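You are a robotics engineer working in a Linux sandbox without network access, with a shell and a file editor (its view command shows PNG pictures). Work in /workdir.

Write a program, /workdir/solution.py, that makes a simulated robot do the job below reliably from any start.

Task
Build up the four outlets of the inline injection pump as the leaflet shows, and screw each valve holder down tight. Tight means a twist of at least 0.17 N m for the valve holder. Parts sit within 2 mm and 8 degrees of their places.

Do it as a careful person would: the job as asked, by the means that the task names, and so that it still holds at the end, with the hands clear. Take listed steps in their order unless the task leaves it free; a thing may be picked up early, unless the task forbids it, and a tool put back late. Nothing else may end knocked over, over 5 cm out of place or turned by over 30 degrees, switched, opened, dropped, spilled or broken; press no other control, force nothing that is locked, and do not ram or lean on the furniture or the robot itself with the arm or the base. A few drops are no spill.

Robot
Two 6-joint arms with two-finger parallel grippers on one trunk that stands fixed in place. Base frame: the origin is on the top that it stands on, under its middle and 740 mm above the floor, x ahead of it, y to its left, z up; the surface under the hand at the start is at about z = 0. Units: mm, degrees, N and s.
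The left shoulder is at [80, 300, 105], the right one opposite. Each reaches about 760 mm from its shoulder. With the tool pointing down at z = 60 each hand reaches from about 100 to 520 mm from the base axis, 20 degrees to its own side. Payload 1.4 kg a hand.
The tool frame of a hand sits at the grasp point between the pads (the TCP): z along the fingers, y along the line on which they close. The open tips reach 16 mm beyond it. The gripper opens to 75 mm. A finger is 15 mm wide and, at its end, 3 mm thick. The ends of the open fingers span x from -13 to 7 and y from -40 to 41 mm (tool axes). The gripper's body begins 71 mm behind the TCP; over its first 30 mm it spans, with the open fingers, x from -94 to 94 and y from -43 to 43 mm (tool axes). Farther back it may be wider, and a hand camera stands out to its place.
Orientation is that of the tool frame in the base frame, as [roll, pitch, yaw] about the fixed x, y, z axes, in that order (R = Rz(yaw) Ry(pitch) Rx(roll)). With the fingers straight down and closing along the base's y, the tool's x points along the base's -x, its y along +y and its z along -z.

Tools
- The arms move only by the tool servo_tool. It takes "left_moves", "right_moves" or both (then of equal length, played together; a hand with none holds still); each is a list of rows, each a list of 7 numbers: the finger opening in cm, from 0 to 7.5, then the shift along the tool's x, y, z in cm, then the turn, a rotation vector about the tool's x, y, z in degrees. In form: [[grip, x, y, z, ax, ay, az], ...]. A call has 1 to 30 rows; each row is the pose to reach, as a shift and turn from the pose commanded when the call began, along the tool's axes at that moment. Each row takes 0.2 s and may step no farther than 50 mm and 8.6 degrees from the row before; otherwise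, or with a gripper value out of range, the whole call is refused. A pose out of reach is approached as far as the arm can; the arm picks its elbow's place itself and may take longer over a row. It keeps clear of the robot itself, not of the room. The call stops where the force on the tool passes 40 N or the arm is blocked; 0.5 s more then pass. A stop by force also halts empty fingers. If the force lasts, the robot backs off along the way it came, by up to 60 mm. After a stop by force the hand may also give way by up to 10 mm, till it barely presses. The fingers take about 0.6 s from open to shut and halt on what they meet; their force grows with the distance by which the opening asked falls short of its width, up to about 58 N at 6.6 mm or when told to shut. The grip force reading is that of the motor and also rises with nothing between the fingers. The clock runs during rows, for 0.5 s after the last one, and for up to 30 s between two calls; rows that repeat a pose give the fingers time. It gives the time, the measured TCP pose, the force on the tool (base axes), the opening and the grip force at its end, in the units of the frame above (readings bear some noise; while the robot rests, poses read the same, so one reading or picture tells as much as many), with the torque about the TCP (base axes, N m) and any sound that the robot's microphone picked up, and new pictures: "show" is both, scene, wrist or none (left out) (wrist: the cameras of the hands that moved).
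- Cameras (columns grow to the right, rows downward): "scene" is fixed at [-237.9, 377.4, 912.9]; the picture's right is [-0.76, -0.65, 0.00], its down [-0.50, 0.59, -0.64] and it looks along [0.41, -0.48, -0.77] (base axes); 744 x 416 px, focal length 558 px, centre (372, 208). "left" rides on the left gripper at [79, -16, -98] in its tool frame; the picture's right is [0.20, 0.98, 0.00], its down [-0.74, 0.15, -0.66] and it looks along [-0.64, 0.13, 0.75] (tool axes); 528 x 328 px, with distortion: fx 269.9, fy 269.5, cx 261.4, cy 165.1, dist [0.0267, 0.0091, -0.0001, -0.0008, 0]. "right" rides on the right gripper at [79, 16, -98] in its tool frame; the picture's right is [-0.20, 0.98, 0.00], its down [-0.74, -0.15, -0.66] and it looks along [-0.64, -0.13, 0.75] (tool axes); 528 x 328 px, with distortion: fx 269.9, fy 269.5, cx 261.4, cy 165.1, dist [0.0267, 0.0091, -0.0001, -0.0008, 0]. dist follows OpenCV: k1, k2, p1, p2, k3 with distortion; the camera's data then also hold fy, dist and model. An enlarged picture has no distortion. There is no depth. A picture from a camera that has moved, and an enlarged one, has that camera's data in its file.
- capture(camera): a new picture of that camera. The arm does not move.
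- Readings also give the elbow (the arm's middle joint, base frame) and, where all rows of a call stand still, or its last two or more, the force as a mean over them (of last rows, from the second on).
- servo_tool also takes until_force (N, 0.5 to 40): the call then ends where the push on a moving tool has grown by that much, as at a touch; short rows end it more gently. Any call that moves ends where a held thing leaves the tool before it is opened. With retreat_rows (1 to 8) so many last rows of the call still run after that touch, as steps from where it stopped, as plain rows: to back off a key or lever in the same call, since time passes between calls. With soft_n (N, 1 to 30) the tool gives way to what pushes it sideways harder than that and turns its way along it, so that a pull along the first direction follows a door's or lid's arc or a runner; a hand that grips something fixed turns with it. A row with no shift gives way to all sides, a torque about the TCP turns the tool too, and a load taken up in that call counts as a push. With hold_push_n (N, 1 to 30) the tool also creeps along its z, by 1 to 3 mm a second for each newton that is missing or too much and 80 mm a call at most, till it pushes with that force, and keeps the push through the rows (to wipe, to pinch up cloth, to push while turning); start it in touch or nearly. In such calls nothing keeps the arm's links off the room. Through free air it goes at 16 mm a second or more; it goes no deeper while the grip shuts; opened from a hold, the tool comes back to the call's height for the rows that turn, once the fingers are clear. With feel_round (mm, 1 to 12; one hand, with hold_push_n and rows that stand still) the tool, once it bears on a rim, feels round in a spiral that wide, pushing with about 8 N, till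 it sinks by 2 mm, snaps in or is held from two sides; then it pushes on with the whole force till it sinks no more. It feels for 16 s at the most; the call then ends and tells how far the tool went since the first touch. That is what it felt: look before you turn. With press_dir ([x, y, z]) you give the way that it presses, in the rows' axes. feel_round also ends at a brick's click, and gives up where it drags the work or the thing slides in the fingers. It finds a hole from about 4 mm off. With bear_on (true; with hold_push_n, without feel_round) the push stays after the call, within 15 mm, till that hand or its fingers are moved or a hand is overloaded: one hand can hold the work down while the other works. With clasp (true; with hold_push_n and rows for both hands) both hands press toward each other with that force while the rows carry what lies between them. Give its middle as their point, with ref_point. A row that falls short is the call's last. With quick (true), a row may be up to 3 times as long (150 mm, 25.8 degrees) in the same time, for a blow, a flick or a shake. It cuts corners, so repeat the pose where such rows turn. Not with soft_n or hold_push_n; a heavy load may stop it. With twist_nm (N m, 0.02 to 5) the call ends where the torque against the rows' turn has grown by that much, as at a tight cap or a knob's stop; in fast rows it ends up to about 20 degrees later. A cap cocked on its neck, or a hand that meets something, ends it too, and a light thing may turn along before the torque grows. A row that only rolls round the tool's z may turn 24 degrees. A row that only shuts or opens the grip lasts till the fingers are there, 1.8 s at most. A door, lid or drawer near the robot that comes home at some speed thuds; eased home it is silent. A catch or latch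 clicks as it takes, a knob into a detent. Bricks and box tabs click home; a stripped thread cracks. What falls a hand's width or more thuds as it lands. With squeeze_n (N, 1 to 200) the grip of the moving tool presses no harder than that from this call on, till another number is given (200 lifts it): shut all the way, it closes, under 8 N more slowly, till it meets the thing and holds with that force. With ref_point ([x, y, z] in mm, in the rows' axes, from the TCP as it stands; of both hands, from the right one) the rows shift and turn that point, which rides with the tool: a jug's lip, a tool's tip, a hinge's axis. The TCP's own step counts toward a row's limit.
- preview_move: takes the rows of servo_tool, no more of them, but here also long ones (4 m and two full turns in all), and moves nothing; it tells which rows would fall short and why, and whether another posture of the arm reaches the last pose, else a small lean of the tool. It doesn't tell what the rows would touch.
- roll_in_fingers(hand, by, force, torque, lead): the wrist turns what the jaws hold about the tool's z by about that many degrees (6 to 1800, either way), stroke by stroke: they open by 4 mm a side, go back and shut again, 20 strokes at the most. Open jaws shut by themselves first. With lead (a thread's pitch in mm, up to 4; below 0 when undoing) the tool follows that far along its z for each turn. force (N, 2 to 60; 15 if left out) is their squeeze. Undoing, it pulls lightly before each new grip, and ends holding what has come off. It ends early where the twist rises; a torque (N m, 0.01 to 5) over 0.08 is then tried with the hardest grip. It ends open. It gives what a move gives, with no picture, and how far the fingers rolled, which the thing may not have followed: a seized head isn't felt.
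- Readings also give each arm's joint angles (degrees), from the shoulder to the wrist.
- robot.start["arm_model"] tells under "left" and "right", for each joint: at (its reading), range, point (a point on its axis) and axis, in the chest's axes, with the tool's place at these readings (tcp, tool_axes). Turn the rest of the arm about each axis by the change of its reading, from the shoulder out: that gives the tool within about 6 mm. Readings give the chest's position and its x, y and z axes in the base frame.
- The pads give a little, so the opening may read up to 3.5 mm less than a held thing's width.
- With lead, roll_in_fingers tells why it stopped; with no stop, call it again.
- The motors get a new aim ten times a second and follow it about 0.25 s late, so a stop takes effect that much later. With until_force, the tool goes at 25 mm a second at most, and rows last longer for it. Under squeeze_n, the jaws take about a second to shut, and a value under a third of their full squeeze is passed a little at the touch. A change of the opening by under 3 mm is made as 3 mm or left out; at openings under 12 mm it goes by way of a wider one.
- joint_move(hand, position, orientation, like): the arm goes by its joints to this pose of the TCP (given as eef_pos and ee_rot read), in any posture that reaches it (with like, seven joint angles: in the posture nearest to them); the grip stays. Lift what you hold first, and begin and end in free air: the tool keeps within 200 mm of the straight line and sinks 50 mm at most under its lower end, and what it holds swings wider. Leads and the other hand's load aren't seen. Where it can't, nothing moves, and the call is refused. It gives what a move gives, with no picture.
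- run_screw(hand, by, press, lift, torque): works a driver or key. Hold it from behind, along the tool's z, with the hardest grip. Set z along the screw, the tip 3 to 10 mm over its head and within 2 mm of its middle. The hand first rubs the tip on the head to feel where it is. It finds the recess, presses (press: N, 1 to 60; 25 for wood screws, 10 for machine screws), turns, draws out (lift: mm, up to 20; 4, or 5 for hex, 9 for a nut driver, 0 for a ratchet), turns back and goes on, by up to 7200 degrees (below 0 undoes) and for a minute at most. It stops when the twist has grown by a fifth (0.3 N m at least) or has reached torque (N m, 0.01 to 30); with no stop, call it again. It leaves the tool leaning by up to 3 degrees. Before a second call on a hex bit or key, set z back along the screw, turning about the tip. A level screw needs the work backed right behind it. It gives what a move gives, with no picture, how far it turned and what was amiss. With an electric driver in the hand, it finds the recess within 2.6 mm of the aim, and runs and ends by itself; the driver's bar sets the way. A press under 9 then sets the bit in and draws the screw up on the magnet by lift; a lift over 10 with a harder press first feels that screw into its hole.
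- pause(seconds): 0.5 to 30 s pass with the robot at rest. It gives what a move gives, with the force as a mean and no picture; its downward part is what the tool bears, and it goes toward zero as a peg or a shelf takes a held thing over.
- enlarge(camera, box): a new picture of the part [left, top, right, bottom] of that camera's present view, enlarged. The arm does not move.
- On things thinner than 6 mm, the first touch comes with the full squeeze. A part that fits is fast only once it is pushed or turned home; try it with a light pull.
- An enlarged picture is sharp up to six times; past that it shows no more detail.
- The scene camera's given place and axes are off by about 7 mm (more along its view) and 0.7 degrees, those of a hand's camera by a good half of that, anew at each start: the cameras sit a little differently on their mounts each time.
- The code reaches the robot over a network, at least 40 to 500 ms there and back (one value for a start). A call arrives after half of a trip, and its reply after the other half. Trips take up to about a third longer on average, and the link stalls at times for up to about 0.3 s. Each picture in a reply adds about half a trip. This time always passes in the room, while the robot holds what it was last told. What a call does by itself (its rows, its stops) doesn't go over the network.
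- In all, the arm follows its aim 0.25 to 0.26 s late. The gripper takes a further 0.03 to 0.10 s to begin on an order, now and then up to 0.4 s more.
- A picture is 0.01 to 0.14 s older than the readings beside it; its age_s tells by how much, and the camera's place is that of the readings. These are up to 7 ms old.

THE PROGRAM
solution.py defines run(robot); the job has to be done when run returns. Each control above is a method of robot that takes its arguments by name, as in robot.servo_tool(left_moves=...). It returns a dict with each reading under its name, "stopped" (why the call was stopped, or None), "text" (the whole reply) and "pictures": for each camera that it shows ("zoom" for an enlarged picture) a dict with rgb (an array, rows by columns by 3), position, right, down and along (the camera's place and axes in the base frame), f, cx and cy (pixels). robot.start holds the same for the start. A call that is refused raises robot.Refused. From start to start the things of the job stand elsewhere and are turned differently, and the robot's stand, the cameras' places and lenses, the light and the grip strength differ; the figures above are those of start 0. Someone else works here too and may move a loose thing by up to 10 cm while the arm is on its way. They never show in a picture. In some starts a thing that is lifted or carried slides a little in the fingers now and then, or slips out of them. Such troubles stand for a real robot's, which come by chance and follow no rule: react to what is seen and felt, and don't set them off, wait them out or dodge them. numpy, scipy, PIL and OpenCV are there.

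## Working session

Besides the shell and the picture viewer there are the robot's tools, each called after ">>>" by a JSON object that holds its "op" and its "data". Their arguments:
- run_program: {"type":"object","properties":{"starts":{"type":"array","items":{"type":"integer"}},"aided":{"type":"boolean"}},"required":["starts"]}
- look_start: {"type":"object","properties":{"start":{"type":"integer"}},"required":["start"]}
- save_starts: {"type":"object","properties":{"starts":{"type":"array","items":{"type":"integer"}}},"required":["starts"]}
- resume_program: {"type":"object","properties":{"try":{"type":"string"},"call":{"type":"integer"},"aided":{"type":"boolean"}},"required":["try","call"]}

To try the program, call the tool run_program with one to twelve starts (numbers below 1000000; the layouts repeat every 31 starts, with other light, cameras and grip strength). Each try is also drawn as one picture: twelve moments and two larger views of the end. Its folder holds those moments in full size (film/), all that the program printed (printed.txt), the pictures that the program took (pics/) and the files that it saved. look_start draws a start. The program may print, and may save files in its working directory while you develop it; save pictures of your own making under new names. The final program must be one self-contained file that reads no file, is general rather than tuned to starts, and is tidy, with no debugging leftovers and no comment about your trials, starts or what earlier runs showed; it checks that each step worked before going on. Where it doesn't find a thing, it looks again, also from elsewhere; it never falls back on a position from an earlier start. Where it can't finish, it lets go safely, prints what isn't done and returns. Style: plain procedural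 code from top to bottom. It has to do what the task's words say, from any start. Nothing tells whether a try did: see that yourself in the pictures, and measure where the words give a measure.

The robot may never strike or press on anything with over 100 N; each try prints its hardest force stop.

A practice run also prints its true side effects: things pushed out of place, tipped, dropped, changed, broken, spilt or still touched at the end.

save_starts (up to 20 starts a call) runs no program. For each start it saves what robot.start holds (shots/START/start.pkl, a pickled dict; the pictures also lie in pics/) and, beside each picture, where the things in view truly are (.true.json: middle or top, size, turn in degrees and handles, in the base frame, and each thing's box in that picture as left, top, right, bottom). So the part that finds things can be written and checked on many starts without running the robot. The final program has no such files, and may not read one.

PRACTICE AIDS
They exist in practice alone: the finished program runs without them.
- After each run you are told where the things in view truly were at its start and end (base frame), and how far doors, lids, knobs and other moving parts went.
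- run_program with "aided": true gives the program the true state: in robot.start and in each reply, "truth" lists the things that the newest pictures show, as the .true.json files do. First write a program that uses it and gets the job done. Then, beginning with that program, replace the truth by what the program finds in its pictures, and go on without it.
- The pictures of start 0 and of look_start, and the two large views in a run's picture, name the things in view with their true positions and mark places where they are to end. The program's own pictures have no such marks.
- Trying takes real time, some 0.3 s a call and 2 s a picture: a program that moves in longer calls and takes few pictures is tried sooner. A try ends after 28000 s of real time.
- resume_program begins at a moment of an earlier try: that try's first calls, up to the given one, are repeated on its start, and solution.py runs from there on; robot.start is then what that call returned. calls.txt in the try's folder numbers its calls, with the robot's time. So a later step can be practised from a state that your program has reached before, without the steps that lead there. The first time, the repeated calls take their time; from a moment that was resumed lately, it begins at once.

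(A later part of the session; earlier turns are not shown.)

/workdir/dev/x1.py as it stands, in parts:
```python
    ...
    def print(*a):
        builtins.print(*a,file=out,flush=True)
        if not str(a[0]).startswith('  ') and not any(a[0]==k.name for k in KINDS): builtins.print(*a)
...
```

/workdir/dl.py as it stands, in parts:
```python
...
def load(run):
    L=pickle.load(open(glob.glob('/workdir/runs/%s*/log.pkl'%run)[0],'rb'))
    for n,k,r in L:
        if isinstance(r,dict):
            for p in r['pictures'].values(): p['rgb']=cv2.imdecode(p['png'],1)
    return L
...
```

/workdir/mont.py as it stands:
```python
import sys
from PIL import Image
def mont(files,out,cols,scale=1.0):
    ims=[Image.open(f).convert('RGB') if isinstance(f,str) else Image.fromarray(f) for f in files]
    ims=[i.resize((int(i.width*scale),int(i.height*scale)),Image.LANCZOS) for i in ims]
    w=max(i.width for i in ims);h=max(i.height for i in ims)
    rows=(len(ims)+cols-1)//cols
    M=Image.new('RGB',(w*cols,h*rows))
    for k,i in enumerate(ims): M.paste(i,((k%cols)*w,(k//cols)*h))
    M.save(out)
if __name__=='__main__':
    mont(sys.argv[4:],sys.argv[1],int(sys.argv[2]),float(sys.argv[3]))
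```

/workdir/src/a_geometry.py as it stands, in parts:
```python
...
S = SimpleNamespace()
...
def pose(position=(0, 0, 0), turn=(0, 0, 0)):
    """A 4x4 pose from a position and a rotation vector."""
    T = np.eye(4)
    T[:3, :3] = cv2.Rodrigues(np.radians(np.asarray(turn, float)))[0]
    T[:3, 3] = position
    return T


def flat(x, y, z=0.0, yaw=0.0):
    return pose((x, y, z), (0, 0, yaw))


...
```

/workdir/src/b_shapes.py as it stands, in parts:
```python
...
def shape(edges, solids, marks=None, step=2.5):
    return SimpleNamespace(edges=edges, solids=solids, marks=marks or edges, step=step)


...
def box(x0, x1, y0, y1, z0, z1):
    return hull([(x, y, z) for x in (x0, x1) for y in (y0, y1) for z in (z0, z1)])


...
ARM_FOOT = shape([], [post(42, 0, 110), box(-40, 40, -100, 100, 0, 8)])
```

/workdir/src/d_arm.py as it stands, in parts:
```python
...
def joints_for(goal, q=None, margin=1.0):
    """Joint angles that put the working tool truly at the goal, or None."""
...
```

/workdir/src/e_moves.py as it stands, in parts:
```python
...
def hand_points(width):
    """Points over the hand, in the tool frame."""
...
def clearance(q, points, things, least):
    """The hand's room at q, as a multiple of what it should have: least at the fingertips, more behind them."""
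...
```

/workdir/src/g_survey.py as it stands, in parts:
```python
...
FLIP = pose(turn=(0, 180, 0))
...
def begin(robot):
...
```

View /tmp/m1.png

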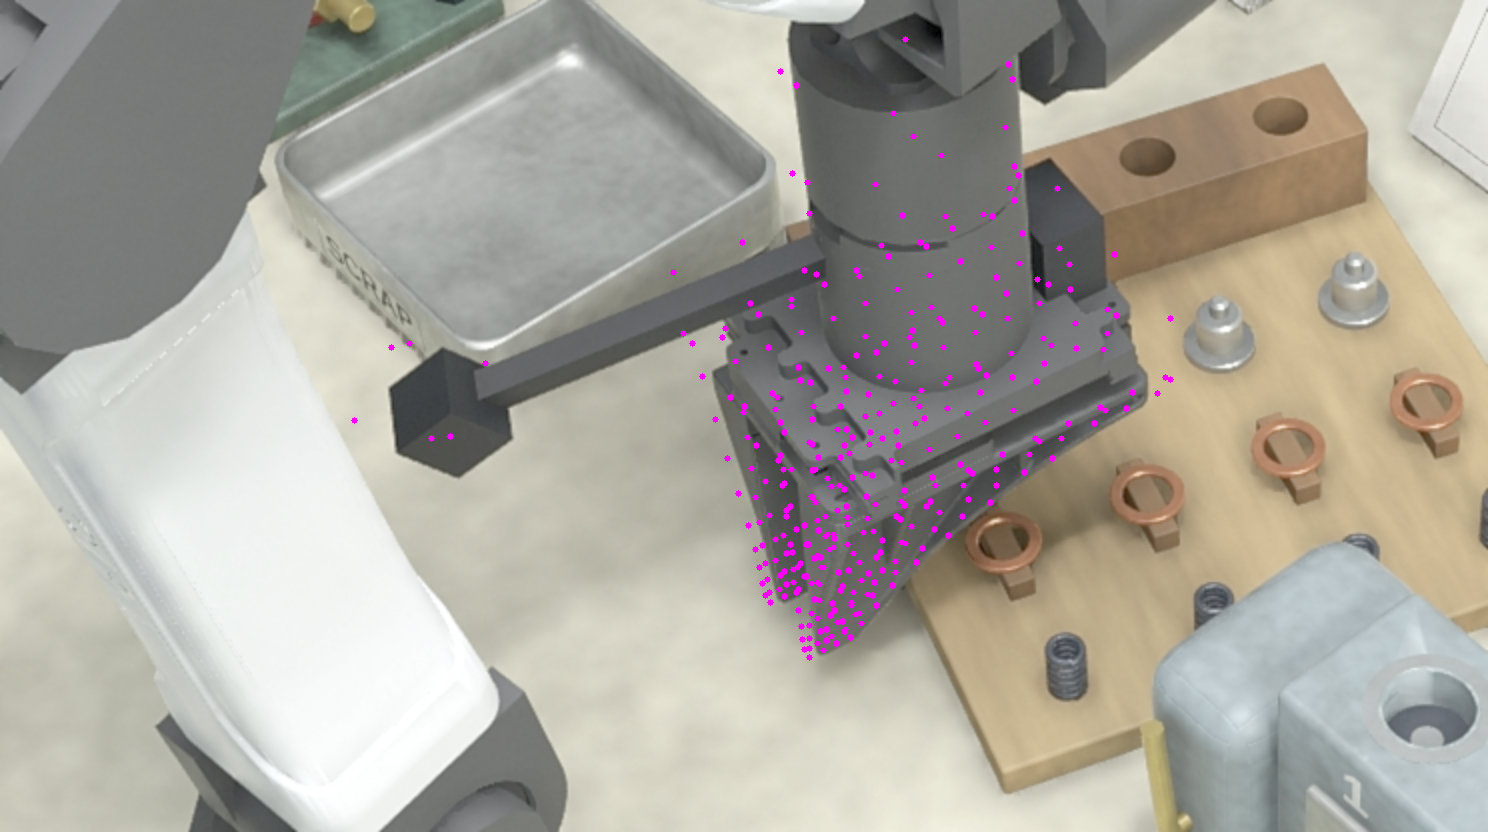

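```bash
cd /workdir
python3 - <<'E'
from dl import *
st=pickle.load(open('shots/2/start.pkl','rb'));begin(SimpleNamespace(start=st));print(S.arm.limits)
pts=hand_points(36);room=[(np.eye(4),shape([],[box(-900,900,-1200,1200,-50,0)])),(flat(60,-300),ARM_FOOT)]
for r in (170,220,270,330):
  print('r',r,' yaw ->',list(range(-180,180,15)))
  for tilt in (-45,-40,-36,-30,-20,0,30,40,45,50,55):
    s=''
    for yaw in range(-180,180,15):
        T=flat(60+r,-300,10 if tilt<50 else 42,yaw)@pose(turn=(0,-tilt,0))@FLIP@pose((0,0,-13))
        q=joints_for(T,None,3.)
        s+=' . ' if q is None else '%3d'%min(99,max(-9,10*clearance(q,pts,room,.8)))
    print('%4d'%tilt,s)
E
python3 - <<'E'
import json,glob
for s in range(16):
    out=set()
    for f in glob.glob('/workdir/shots/%d/pics/*.true.json'%s):
        for t in json.load(open(f))['things']:
            if 'leaflet' in t['name'] or 'board' in t['name'] or 'tray' in t['name']: out.add((t['name'],tuple(t['centre']),tuple(t['size']),t['yaw']))
    print(s,sorted(out))
E
```

```text
[[-148.  -88.    2.  -88.    2. -118.]
 [ 173.  118.  175.   88.  178.  118.]]
r 170  yaw -> [-180, -165, -150, -135, -120, -105, -90, -75, -60, -45, -30, -15, 0, 15, 30, 45, 60, 75, 90, 105, 120, 135, 150, 165]
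 -45  .  .  -9 -9 -9 -9 -9 -9 -9 -9 -9 -9 -9 -9 -9 -9 -9 -9 -9 -9 -9 -9 -9 . 
 -40  .  .   1  2  2  2  2  2  2  2  2  2  2  2  2  2  2  2  2  2  2  2  1 . 
 -36  .  .   1 13 15 15 15 15 15 15 15 15 15 15 15 15 15 15 15 15 15 13  1 . 
 -30  .  .   3 24 33 33 33 33 33 33 33 33 33 33 33 33 33 33 33 33 33 24  3 . 
 -20  .  .  .  36 53 64 64 64 64 64 64 64 64 63 64 64 64 64 64 64 53 36 .  . 
   0  .  .  .  .  63 85 88 88 88 88 78 54 28 25 43 61 88 88 88 85 63 .  .  . 
  30  .  .  .  .  .  .  50 50 50 50 50 16 -9 -9 14 50 50 50 50 .  .  .  .  . 
  40  .  .  .  .  .  .  .  41 41 41 41  9 -9 -9 11 41 41 41 .  .  .  .  .  . 
  45  .  .  .  .  .  .  .  37 37 37 26  7 -9 -9 11 26 37 37 .  .  .  .  .  . 
  50  .  .  .  .  .  .  .  .  63 41 31  6 -9 -9 11 41 52 .  .  .  .  .  .  . 
  55  .  .  .  .  .  .  .  .  44 40 28  5 .  -9 11 32 44 .  .  .  .  .  .  . 
r 220  yaw -> [-180, -165, -150, -135, -120, -105, -90, -75, -60, -45, -30, -15, 0, 15, 30, 45, 60, 75, 90, 105, 120, 135, 150, 165]
 -45  .  .  -9 -9 -9 -9 -9 -9 -9 -9 .  .  .  .  .  -9 -9 -9 -9 -9 -9 -9 -9 . 
 -40  .  .  .   2  2  2  2  2  2  2  2 .  .  .   2  2  2  2  2  2  2  2 .  . 
 -36  .  .  .  15 15 15 15 15 15 15 15 15 15 15 15 15 15 15 15 15 15 15 .  . 
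 -30  .  .  .  33 33 33 33 33 33 33 33 33 33 33 33 33 33 33 33 33 33 33 .  . 
 -20  .  .  .  64 64 64 64 64 64 64 64 64 64 64 64 64 64 64 64 64 64 64 .  . 
   0  .  .  .  .  88 88 88 88 88 88 88 88 88 87 88 88 88 88 88 88 88 .  .  . 
  30  .  .  .  .  .  .  50 50 50 50 50 50 37 38 50 50 50 50 50 .  .  .  .  . 
  40  .  .  .  .  .  .  .  41 41 41 41 41 34 38 41 41 41 41 .  .  .  .  .  . 
  45  .  .  .  .  .  .  .  37 37 37 37 37 31 32 37 37 37 37 .  .  .  .  .  . 
  50  .  .  .  .  .  .  .  63 63 63 63 52 26 29 52 63 63 63 .  .  .  .  .  . 
  55  .  .  .  .  .  .  .  .  44 44 44 44 25 31 44 44 44 .  .  .  .  .  .  . 
r 270  yaw -> [-180, -165, -150, -135, -120, -105, -90, -75, -60, -45, -30, -15, 0, 15, 30, 45, 60, 75, 90, 105, 120, 135, 150, 165]
 -45  .  .  .  -9 -9 -9 -9 -9 -9 .  .  .  .  .  .  .  -9 -9 -9 -9 -9 -9 .  . 
 -40  .  .  .   2  2  2  2  2  2 .  .  .  .  .  .  .   2  2  2  2  2  2 .  . 
 -36  .  .  .  15 15 15 15 15 15 15 .  .  .  .  .  15 15 15 15 15 15 15 .  . 
 -30  .  .  .  33 33 33 33 33 33 33 33 33 .  33 33 33 33 33 33 33 33 33 .  . 
 -20  .  .  .  .  64 64 64 64 64 64 64 64 64 64 64 64 64 64 64 64 64 .  .  . 
   0  .  .  .  .  88 88 88 88 88 88 88 88 88 88 88 88 88 88 88 88 88 .  .  . 
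  30  .  .  .  .  .  .  50 50 50 50 50 50 50 50 50 50 50 50 50 .  .  .  .  . 
  40  .  .  .  .  .  .  41 41 41 41 41 41 41 41 41 41 41 41 41 .  .  .  .  . 
  45  .  .  .  .  .  .  .  37 37 37 37 37 37 37 37 37 37 37 .  .  .  .  .  . 
  50  .  .  .  .  .  .  .  63 63 63 63 63 63 63 63 63 63 63 .  .  .  .  .  . 
  55  .  .  .  .  .  .  .  44 44 44 44 44 44 44 44 44 44 44 .  .  .  .  .  . 
r 330  yaw -> [-180, -165, -150, -135, -120, -105, -90, -75, -60, -45, -30, -15, 0, 15, 30, 45, 60, 75, 90, 105, 120, 135, 150, 165]
 -45  .  .  .  -9 -9 -9 -9 -9 .  .  .  .  .  .  .  .  .  -9 -9 -9 -9 -9 .  . 
 -40  .  .  .  .   2  2  2  2 .  .  .  .  .  .  .  .  .   2  2  2  2 .  .  . 
 -36  .  .  .  .  15 15 15 15 15 .  .  .  .  .  .  .  15 15 15 15 15 .  .  . 
 -30  .  .  .  .  33 33 33 33 33 .  .  .  .  .  .  .  33 33 33 33 33 .  .  . 
 -20  .  .  .  .  64 64 64 64 64 64 64 64 64 64 64 64 64 64 64 64 64 .  .  . 
   0  .  .  .  .  88 88 88 88 88 88 88 88 88 88 88 88 88 88 88 88 88 .  .  . 
  30  .  .  .  .  .  .  50 50 50 50 50 50 50 50 50 50 50 50 50 .  .  .  .  . 
  40  .  .  .  .  .  .  41 41 41 41 41 41 41 41 41 41 41 41 41 .  .  .  .  . 
  45  .  .  .  .  .  .  37 37 37 37 37 37 37 37 37 37 37 37 37 .  .  .  .  . 
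  50  .  .  .  .  .  .  .  63 63 63 63 63 63 63 63 63 63 63 .  .  .  .  .  . 
  55  .  .  .  .  .  .  .  44 44 44 44 44 44 44 44 44 44 44 .  .  .  .  .  . 
0 []
1 []
2 []
3 []
4 []
5 []
6 []
7 []
8 []
9 []
10 []
11 []
12 []
13 []
14 []
15 []
```

```bash
cd /workdir && ls && wc -l src/*.py dev/*.py && cat mk.sh && cat src/a_geometry.py src/b_shapes.py src/c_vision.py
```

```text
__pycache__
base.py
dev
dl.py
errm.py
kin.py
ld.py
meas.py
mk.sh
mont.py
old
pics
prof.py
pump_fit.pkl
runs
shots
show_truth.py
solution.py
src
start0
t1.py
t2.py
t3.py
t4.py
topview.py
tray_fit.pkl
   70 src/a_geometry.py
  151 src/b_shapes.py
  165 src/c_vision.py
  104 src/d_arm.py
  168 src/e_moves.py
   87 src/f_looks.py
   97 src/g_survey.py
   96 src/h_pick.py
   39 dev/rec.py
   51 dev/x1.py
   18 dev/x2.py
   28 dev/x3.py
   32 dev/x4.py
   51 dev/x5.py
   41 dev/x6.py
   14 dev/x7.py
 1212 total
#!/bin/bash
# mk.sh [extra files]  -> solution.py with the practice wrapper
cd /workdir; cat src/[a-y]_*.py "$@" dev/rec.py > solution.py; python3 -m py_compile solution.py && wc -l solution.py
"""Build up the four outlets of the inline injection pump.

The scene camera finds the pump, the parts board and the leaflets. The hand camera fits edge models of them to
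calibrate the arm, and to line up each part with its bore. Units are mm, degrees and N.
"""
from types import SimpleNamespace

import cv2
import numpy as np
from numpy.linalg import inv, norm
from scipy.spatial import ConvexHull
from scipy.spatial.transform import Rotation

S = SimpleNamespace()


# ---------------------------------------------------------------- poses

def pose(position=(0, 0, 0), turn=(0, 0, 0)):
    """A 4x4 pose from a position and a rotation vector."""
    T = np.eye(4)
    T[:3, :3] = cv2.Rodrigues(np.radians(np.asarray(turn, float)))[0]
    T[:3, 3] = position
    return T


def flat(x, y, z=0.0, yaw=0.0):
    return pose((x, y, z), (0, 0, yaw))


def twist(v):
    return pose(v[:3], v[3:])


def untwist(T):
    return np.r_[T[:3, 3], Rotation.from_matrix(T[:3, :3]).as_rotvec(degrees=True)]


def apply(T, points):
    return np.asarray(points, float) @ T[:3, :3].T + T[:3, 3]


def unit(v):
    return v / (norm(v, axis=-1, keepdims=True) + 1e-12)


def yaw_of(T):
    return np.degrees(np.arctan2(T[1, 0], T[0, 0]))


def lean_of(T):
    return np.degrees(np.arccos(np.clip(T[2, 2], -1, 1)))


def level(T, z):
    """The upright pose at height z that is nearest to T."""
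    return flat(T[0, 3], T[1, 3], z, yaw_of(T))


def wrap(angle, period=360.0):
    return (angle + period / 2) % period - period / 2


def from_axes(x, y, z, position):
    u, _, v = np.linalg.svd(np.c_[x, y, z].astype(float))
    T = pose(position)
    T[:3, :3] = u @ v
    return T


# ---------------------------------------------------------------- shapes
# A shape has edges (rings, lines and rods, whose outline depends on the view) and convex solids that hide things.

def shape(edges, solids, marks=None, step=2.5):
    return SimpleNamespace(edges=edges, solids=solids, marks=marks or edges, step=step)


def hull(points):
    return np.unique(ConvexHull(np.asarray(points, float)).equations.round(5), axis=0)


def box(x0, x1, y0, y1, z0, z1):
    return hull([(x, y, z) for x in (x0, x1) for y in (y0, y1) for z in (z0, z1)])


def polygon(r, z, sides):
    return [(r * np.cos(a), r * np.sin(a), z) for a in np.arange(sides) * 2 * np.pi / sides]


def post(r, z0, z1, sides=20):
    return hull(polygon(r, z0, sides) + polygon(r, z1, sides))


def ring(r, z, x=0.0, y=0.0):
    return [('ring', np.array([x, y, z], float), r)]


def line(a, b):
    return [('line', np.array(a, float), np.array(b, float))]


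def rod(a, b, r, outward=None):
    return [('rod', np.array(a, float), np.array(b, float), r, outward)]


def side(r, z0, z1):
    return rod((0, 0, z0), (0, 0, z1), r)


def loop(points):
    return sum((line(a, b) for a, b in zip(points, points[1:] + points[:1])), [])


def rectangle(x0, x1, y0, y1, z):
    return loop([(x0, y0, z), (x1, y0, z), (x1, y1, z), (x0, y1, z)])


def rounded_block(x, y, z0, z1, r):
    """The top and upright edges of a block with rounded edges."""
    edges = []
    for s in (1, -1):
        edges += rod((r - x, s * (y - r), z1 - r), (x - r, s * (y - r), z1 - r), r, (0, s, 1))
        edges += rod((s * (x - r), r - y, z1 - r), (s * (x - r), y - r, z1 - r), r, (s, 0, 1))
        for t in (1, -1):
            edges += rod((s * (x - r), t * (y - r), z0), (s * (x - r), t * (y - r), z1 - r), r, (s, t, 0))
    return edges


def outline(edges, step, eye):
    """Points along the edges as seen from the eye, and the edges' directions there."""
    points, ways = [], []
    for kind, a, b, *rest in edges:
        if kind == 'ring':
            n = max(10, int(2 * np.pi * b / step))
            c, s = np.cos((np.arange(n) + 0.5) * 2 * np.pi / n), np.sin((np.arange(n) + 0.5) * 2 * np.pi / n)
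            points.append(a + b * np.c_[c, s, 0 * c])
            ways.append(np.c_[-s, c, 0 * c])
            continue
        n, way = max(2, int(norm(b - a) / step / 1.5)), unit(b - a)
        along = a + np.outer((np.arange(n) + 0.5) / n, b - a)
        shifts = [np.zeros(3)]
        if kind == 'rod':
            r, outward = rest
            toward = eye - a - way * (way @ (eye - a))
            c = min(0.999, r / norm(toward))
            normals = [c * unit(toward) + s * np.sqrt(1 - c * c) * np.cross(way, unit(toward)) for s in (1, -1)]
            shifts = [r * m for m in normals if outward is None or m @ outward > 1]
        for shift in shifts:
            points.append(along + shift)
            ways.append(np.tile(way, (n, 1)))
    return np.vstack(points), np.vstack(ways)


def hidden(points, eye, things):
    """Which points the things (pose, shape) hide from the eye."""
    out = np.zeros(len(points), bool)
    for T, form in things:
        p, e = apply(inv(T), points), apply(inv(T), eye)
        hit = np.zeros(len(p), bool)
        for planes in form.solids:
            start = p @ planes[:, :3].T + planes[:, 3] + 0.06
            rate = (e - p) @ planes[:, :3].T
            t = -start / np.where(np.abs(rate) < 1e-9, 1e-9, rate)
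            hit |= np.where(rate < 0, t, 0).max(1).clip(0) < np.where(rate >= 0, t, 1).min(1).clip(max=1)
        if form is PUMP:
            mouth = p + (e - p) * (-p[:, 2:] / (e[2] - p[:, 2:]))
            for u in BORES:
                hit &= ~((norm(p[:, :2] - (u, 0), axis=1) < 11.4) & (norm(mouth[:, :2] - (u, 0), axis=1) < 10.9))
        out |= hit
    return out


def fingers(width, margin):
    """The two fingers and the gripper's body in the tool frame, grown by a margin."""
    solids = [box(-60, 12, -70, 70, -92, -62)]
    for s in (1, -1):
        for sections in ([(15.5 + margin, -6, 3.0), (-5, -22, 6.6)], [(-5, -22, 6.6), (-66, -80, 30)]):
            solids.append(hull([(x, s * y, z) for z, back, thick in sections for x in (6.7 + margin, back - margin)
                                for y in (width / 2 - margin, width / 2 + thick + margin)]))
    return shape([], solids)


# The pump's frame lies in its top face, x along the bores.
PUMP_TOP = 125.5
BORES = (-75.0, -25.0, 25.0, 75.0)
MOUTHS = sum((ring(11.45, 0, u) for u in BORES), [])
PUMP = shape(
    MOUTHS + sum((ring(16.5, 0.2, u) for u in BORES), []) + rounded_block(105, 24, -58, 0, 3)
    + rectangle(-119.5, 119.5, -54.7, 54.7, -113),
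    [box(-104, 104, -23, 23, -110, -0.1), box(-104, 104, -32, 32, -113, -61), box(-89, 89, -27, 0, -60, -24),
     box(-149, -105, -36, 36, -113, -15), box(100, 142, -27, 27, -113, -61)],
    MOUTHS * 2 + rectangle(-104, 104, -23, 23, 0) + rectangle(-147, -108, -34, 34, -15)
    + line((-110, -55, -113), (110, -55, -113)))

# The parts' frames lie at their feet, z up.
BARREL = shape(ring(11, 47) + ring(4, 47) + ring(11, 38.5) + side(11, 39.5, 46) + side(8, 2, 36) + ring(8, 0),
               [post(11, 38.5, 47), post(8, 0, 38.5)], ring(11, 47) + ring(4, 47), 1.5)
VALVE = shape(ring(11, 4) + ring(7, 15) + side(7, 5, 14) + side(3, 16, 21) + ring(1.8, 22.4),
              [post(11, 2, 4), post(7, 4, 15), post(3, 15, 21)], ring(11, 4) + ring(7, 15), 1.5)
WASHER = shape(ring(11, 2) + ring(7.5, 2) + ring(11, 0), [], ring(11, 2) + ring(7.5, 2), 1.5)
WASHER.solids = [post(11, 0, 1.9)]
SPRING = shape(ring(5.8, 18.5) + side(5.8, 1, 17) + ring(5.8, 1), [post(5.8, 1, 18.4)], ring(5.8, 18.5), 1.0)
HOLDER = shape(
    ring(6, 47) + ring(1.7, 47) + side(6, 37, 46) + loop(polygon(12.7, 36, 6)) + loop(polygon(12.7, 16, 6))
    + sum((line(a, a[:2] + (35,)) for a in polygon(12.7, 17, 6)), []) + side(11, 1, 9) + ring(11, 0),
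    [post(6, 36, 47), post(12.7, 16, 36, 6), post(11, 0, 16)], ring(6, 47) + ring(11.8, 36) + ring(11, 0), 1.5)

# The board's frame lies on the table under its middle; the rows of parts follow each other along x.
COLUMNS = (-67.5, -22.5, 22.5, 67.5)
BOARD = shape(
    rectangle(-100, 100, -95, 95, 11.7) + rectangle(-95, -61, -90, 90, 44)
    + sum((rectangle(15, 45, v - 4, v + 4, 20) for v in COLUMNS), []),
    [box(-95, -61, -90, 90, 0, 44), box(-99, 99, -94, 94, 0, 11.5)],
    rectangle(-100, 100, -95, 95, 12) + rectangle(-95, -61, -90, 90, 44)
    + sum((ring(11, 59, -78, v) + ring(11, 16, -22, v) + ring(11, 20, 30, v) + ring(6, 26, 80, v) for v in COLUMNS), []))


MAST = shape([], [post(50, 0, 80), post(25, 0, 700)])
ARM_FOOT = shape([], [post(42, 0, 110), box(-40, 40, -100, 100, 0, 8)])


# ---------------------------------------------------------------- pictures

def features(rgb, blur):
    """Brightness and two colour contrasts, scaled so that their edges count about alike."""
    im = cv2.GaussianBlur(rgb.astype('f4'), (0, 0), blur)
    log = np.log(im + 12)
    return np.dstack([np.sqrt(im.mean(2) + 10) / 5.5, 1.2 * (log[..., 0] - log[..., 2]),
                      2.5 * (log[..., 1] - log.mean(2))]).astype('f4')


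def gradients(im):
    return cv2.Sobel(im, -1, 1, 0) / 8, cv2.Sobel(im, -1, 0, 1) / 8


def prepare(raw, camera=None):
    """A picture without distortion, with its gradients and its camera's pose."""
    rgb, f, centre = np.asarray(raw['rgb']), raw['f'], np.array([raw['cx'], raw['cy']]) - 0.5
    if 'dist' in raw:
        K = np.array([[f, 0, centre[0]], [0, raw['fy'], centre[1]], [0, 0, 1]])
        plain = np.array([[f, 0, centre[0]], [0, f, centre[1]], [0, 0, 1]])
        maps = cv2.initUndistortRectifyMap(K, np.array(raw['dist'], float), None, plain, rgb.shape[1::-1], cv2.CV_32FC1)
        rgb = cv2.remap(rgb, *maps, cv2.INTER_CUBIC, borderMode=cv2.BORDER_REPLICATE)
    if camera is None:
        camera = from_axes(raw['right'], raw['down'], raw['along'], raw['position'])
    im = features(rgb, 0.8)
    gx, gy = gradients(im)
    return SimpleNamespace(rgb=rgb, im=im, gx=gx, gy=gy, f=f, centre=centre, camera=camera, cover=[])


def project(pic, points):
    p = apply(inv(pic.camera), points)
    return p[..., :2] / np.maximum(p[..., 2:], 1) * pic.f + pic.centre


def in_view(pic, points, margin=6):
    uv = project(pic, points)
    ahead = apply(inv(pic.camera), points)[..., 2] > 20
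    return ahead & (uv > margin).all(-1) & (uv < np.array(pic.rgb.shape[1::-1]) - 1 - margin).all(-1)


def sample(im, uv):
    return cv2.remap(im, uv.astype('f4'), None, cv2.INTER_LINEAR)


def seen_edges(pic, things, others):
    """The things' edge points that the picture can show, with their pixels and their normals in the picture."""
    eye, points, ways = pic.camera[:3, 3], [], []
    for T, form in things:
        p, w = outline(form.edges, form.step, apply(inv(T), eye))
        points.append(apply(T, p))
        ways.append(w @ T[:3, :3].T)
    points, ways = np.vstack(points), np.vstack(ways)
    keep = in_view(pic, points)
    keep[keep] = ~hidden(points[keep], eye, things + others + pic.cover)
    return points[keep], ways[keep]


def normals_of(pic, points, ways):
    uv = project(pic, points)
    t = unit(project(pic, points + 0.1 * ways) - uv)
    return uv, np.c_[t[:, 1], -t[:, 0]]


def contrast(pic, uv, normals):
    """The strength of edges across the normals at uv (points by places by 2)."""
    return norm(sample(pic.gx, uv) * normals[:, None, :1] + sample(pic.gy, uv) * normals[:, None, 1:], axis=2)


def nearest_edges(pic, uv, normals, reach):
    """How far along each normal the likeliest edge lies, and how clear it is."""
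    steps = np.arange(-reach - 1, reach + 1.01, 0.5)
    places = uv[:, None] + normals[:, None] * steps[:, None]
    g = sum(contrast(pic, places + k * normals[:, None, ::-1] * (-1, 1), normals) for k in (-1.5, 0, 1.5)) / 3
    peaks = (g[:, 1:-1] >= g[:, :-2]) & (g[:, 1:-1] > g[:, 2:])
    merit = peaks * np.sqrt(g[:, 1:-1]) * np.exp(-0.5 * (steps[1:-1] / (0.7 * reach)) ** 2)
    i, j = np.arange(len(uv)), merit.argmax(1) + 1
    a, b, c = g[i, j - 1], g[i, j], g[i, j + 1]
    offset = steps[j] + np.clip(0.25 * (a - c) / np.minimum(a - 2 * b + c, -1e-9), -0.5, 0.5)
    return offset, (merit.max(1) > 0) * b * b / (b * b + 0.015 ** 2)


def support(pic, uv, normals):
    """From about 0 to 1 for each point: is there an edge that runs its way?"""
    across = contrast(pic, uv[:, None], normals)[:, 0] ** 2
    along = contrast(pic, uv[:, None], normals[:, ::-1] * (-1, 1))[:, 0] ** 2
    return (across - along) / (across + along + 0.02 ** 2)


def fit(pics, things, others, pivot, sigma, reaches):
    """Move the things as one, about the pivot, till their edges lie on those in the pictures.

    sigma tells how far each of the six motions is to be expected; reaches are the search distances (mm), round by
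    round. Gives the motion, what the pictures alone tell about it, and a score for the match.
    """
    prior, x = np.diag(1 / np.square(np.asarray(sigma, float))), np.zeros(6)
    motion, info, seen = np.eye(4), np.zeros((6, 6)), []
    for k, reach in enumerate(reaches):
        if k % 3 == 0:
            moved = [(motion @ T, form) for T, form in things]
            seen = [(pic, *seen_edges(pic, moved, others), inv(motion)) for pic in pics]
            seen = [entry for entry in seen if len(entry[1]) > 3]
        info, pull, frame = np.zeros((6, 6)), -prior @ x, motion @ pivot
        for pic, points, ways, back in seen:
            points = apply(motion @ back, points)
            uv, normals = normals_of(pic, points, ways)
            p = apply(inv(pic.camera), points)
            pixels = max(1.5, reach * pic.f / np.median(p[:, 2]))
            offset, weight = nearest_edges(pic, uv, normals, pixels)
            weight = weight / (1 + (3 * offset / pixels) ** 2) / max(0.6, pixels / 3) ** 2
            g = np.c_[normals, -(normals * p[:, :2]).sum(1) / p[:, 2]] * pic.f / p[:, 2:] @ pic.camera[:3, :3].T
            J = np.c_[g @ frame[:3, :3], np.radians(np.cross(points - frame[:3, 3], g)) @ frame[:3, :3]]
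            info += J.T @ (J * weight[:, None])
            pull += J.T @ (weight * offset)
        x += np.linalg.solve(info + prior, pull)
        motion = pivot @ twist(x) @ inv(pivot)
    marks = [support(pic, *normals_of(pic, apply(motion @ back, points), ways)) for pic, points, ways, back in seen]
    marks = np.concatenate(marks + [np.zeros(5)])
    return SimpleNamespace(motion=motion, x=x, info=info, score=marks.mean(), count=len(marks) - 5)


def grid(centre, half, cell, z):
    xs, ys = (centre[k] + np.arange(-round(half[k] / cell), round(half[k] / cell) + 1) * cell for k in (0, 1))
    return np.dstack(np.meshgrid(xs, ys) + (np.full((len(ys), len(xs)), z),))


def edge_field(pics, places, cell):
    """The direction of edges (as a doubled angle) over a level grid of places, as the pictures show it."""
    total, count = 0, 0
    for pic in pics:
        pixels = cell * pic.f / norm(places.mean((0, 1)) - pic.camera[:3, 3])
        gx, gy = gradients(sample(cv2.GaussianBlur(pic.im, (0, 0), max(0.3, 0.4 * pixels)), project(pic, places)))
        field = np.dstack([(gx * gx - gy * gy).sum(2), 2 * (gx * gy).sum(2)])
        valid = cv2.erode(in_view(pic, places, 2).astype('u1'), None)[..., None]
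        total = total + valid * field / ((gx * gx + gy * gy).sum(2, keepdims=True) + 0.03 ** 2)
        count = count + valid
    return cv2.GaussianBlur((total / np.maximum(count, 1)).astype('f4'), (0, 0), 0.6)


def sweep(pics, form, z, centre, half, cell, yaws, count=1):
    """The places (score, pose) where an upright thing at height z matches best, within half of the centre."""
    points, ways = outline(form.marks, cell, np.zeros(3))
    size = int(norm(points[:, :2], axis=1).max() / cell) + 2
    heights = np.unique(points[:, 2])
    fields = [edge_field(pics, grid(centre, np.add(half, size * cell), cell, z + h), cell) for h in heights]
    scores = []
    for yaw in yaws:
        p, w = apply(flat(0, 0, 0, yaw), points), apply(flat(0, 0, 0, yaw), ways)
        cells = np.round(p[:, :2] / cell).astype(int) + size
        marks = np.c_[w[:, 1] ** 2 - w[:, 0] ** 2, -2 * w[:, 0] * w[:, 1]] / len(p)
        score = 0
        for h, field in zip(heights, fields):
            stamp, k = np.zeros((2 * size + 1, 2 * size + 1, 2), 'f4'), points[:, 2] == h
            np.add.at(stamp, (cells[k, 1], cells[k, 0]), marks[k])
            score = score + cv2.matchTemplate(field, stamp, cv2.TM_CCORR)
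        scores.append(score)
    scores, found = np.array(scores), []
    best = scores.max(0)
    for _ in range(count):
        i, j = np.unravel_index(best.argmax(), best.shape)
        x, y = np.add(centre[:2], (np.array([j, i]) - (np.array(best.shape[::-1]) - 1) / 2) * cell)
        found.append((best[i, j], flat(x, y, z, yaws[scores[:, i, j].argmax()])))
        cv2.circle(best, (int(j), int(i)), int(12 / cell) + 1, -1, -1)
    return found
```

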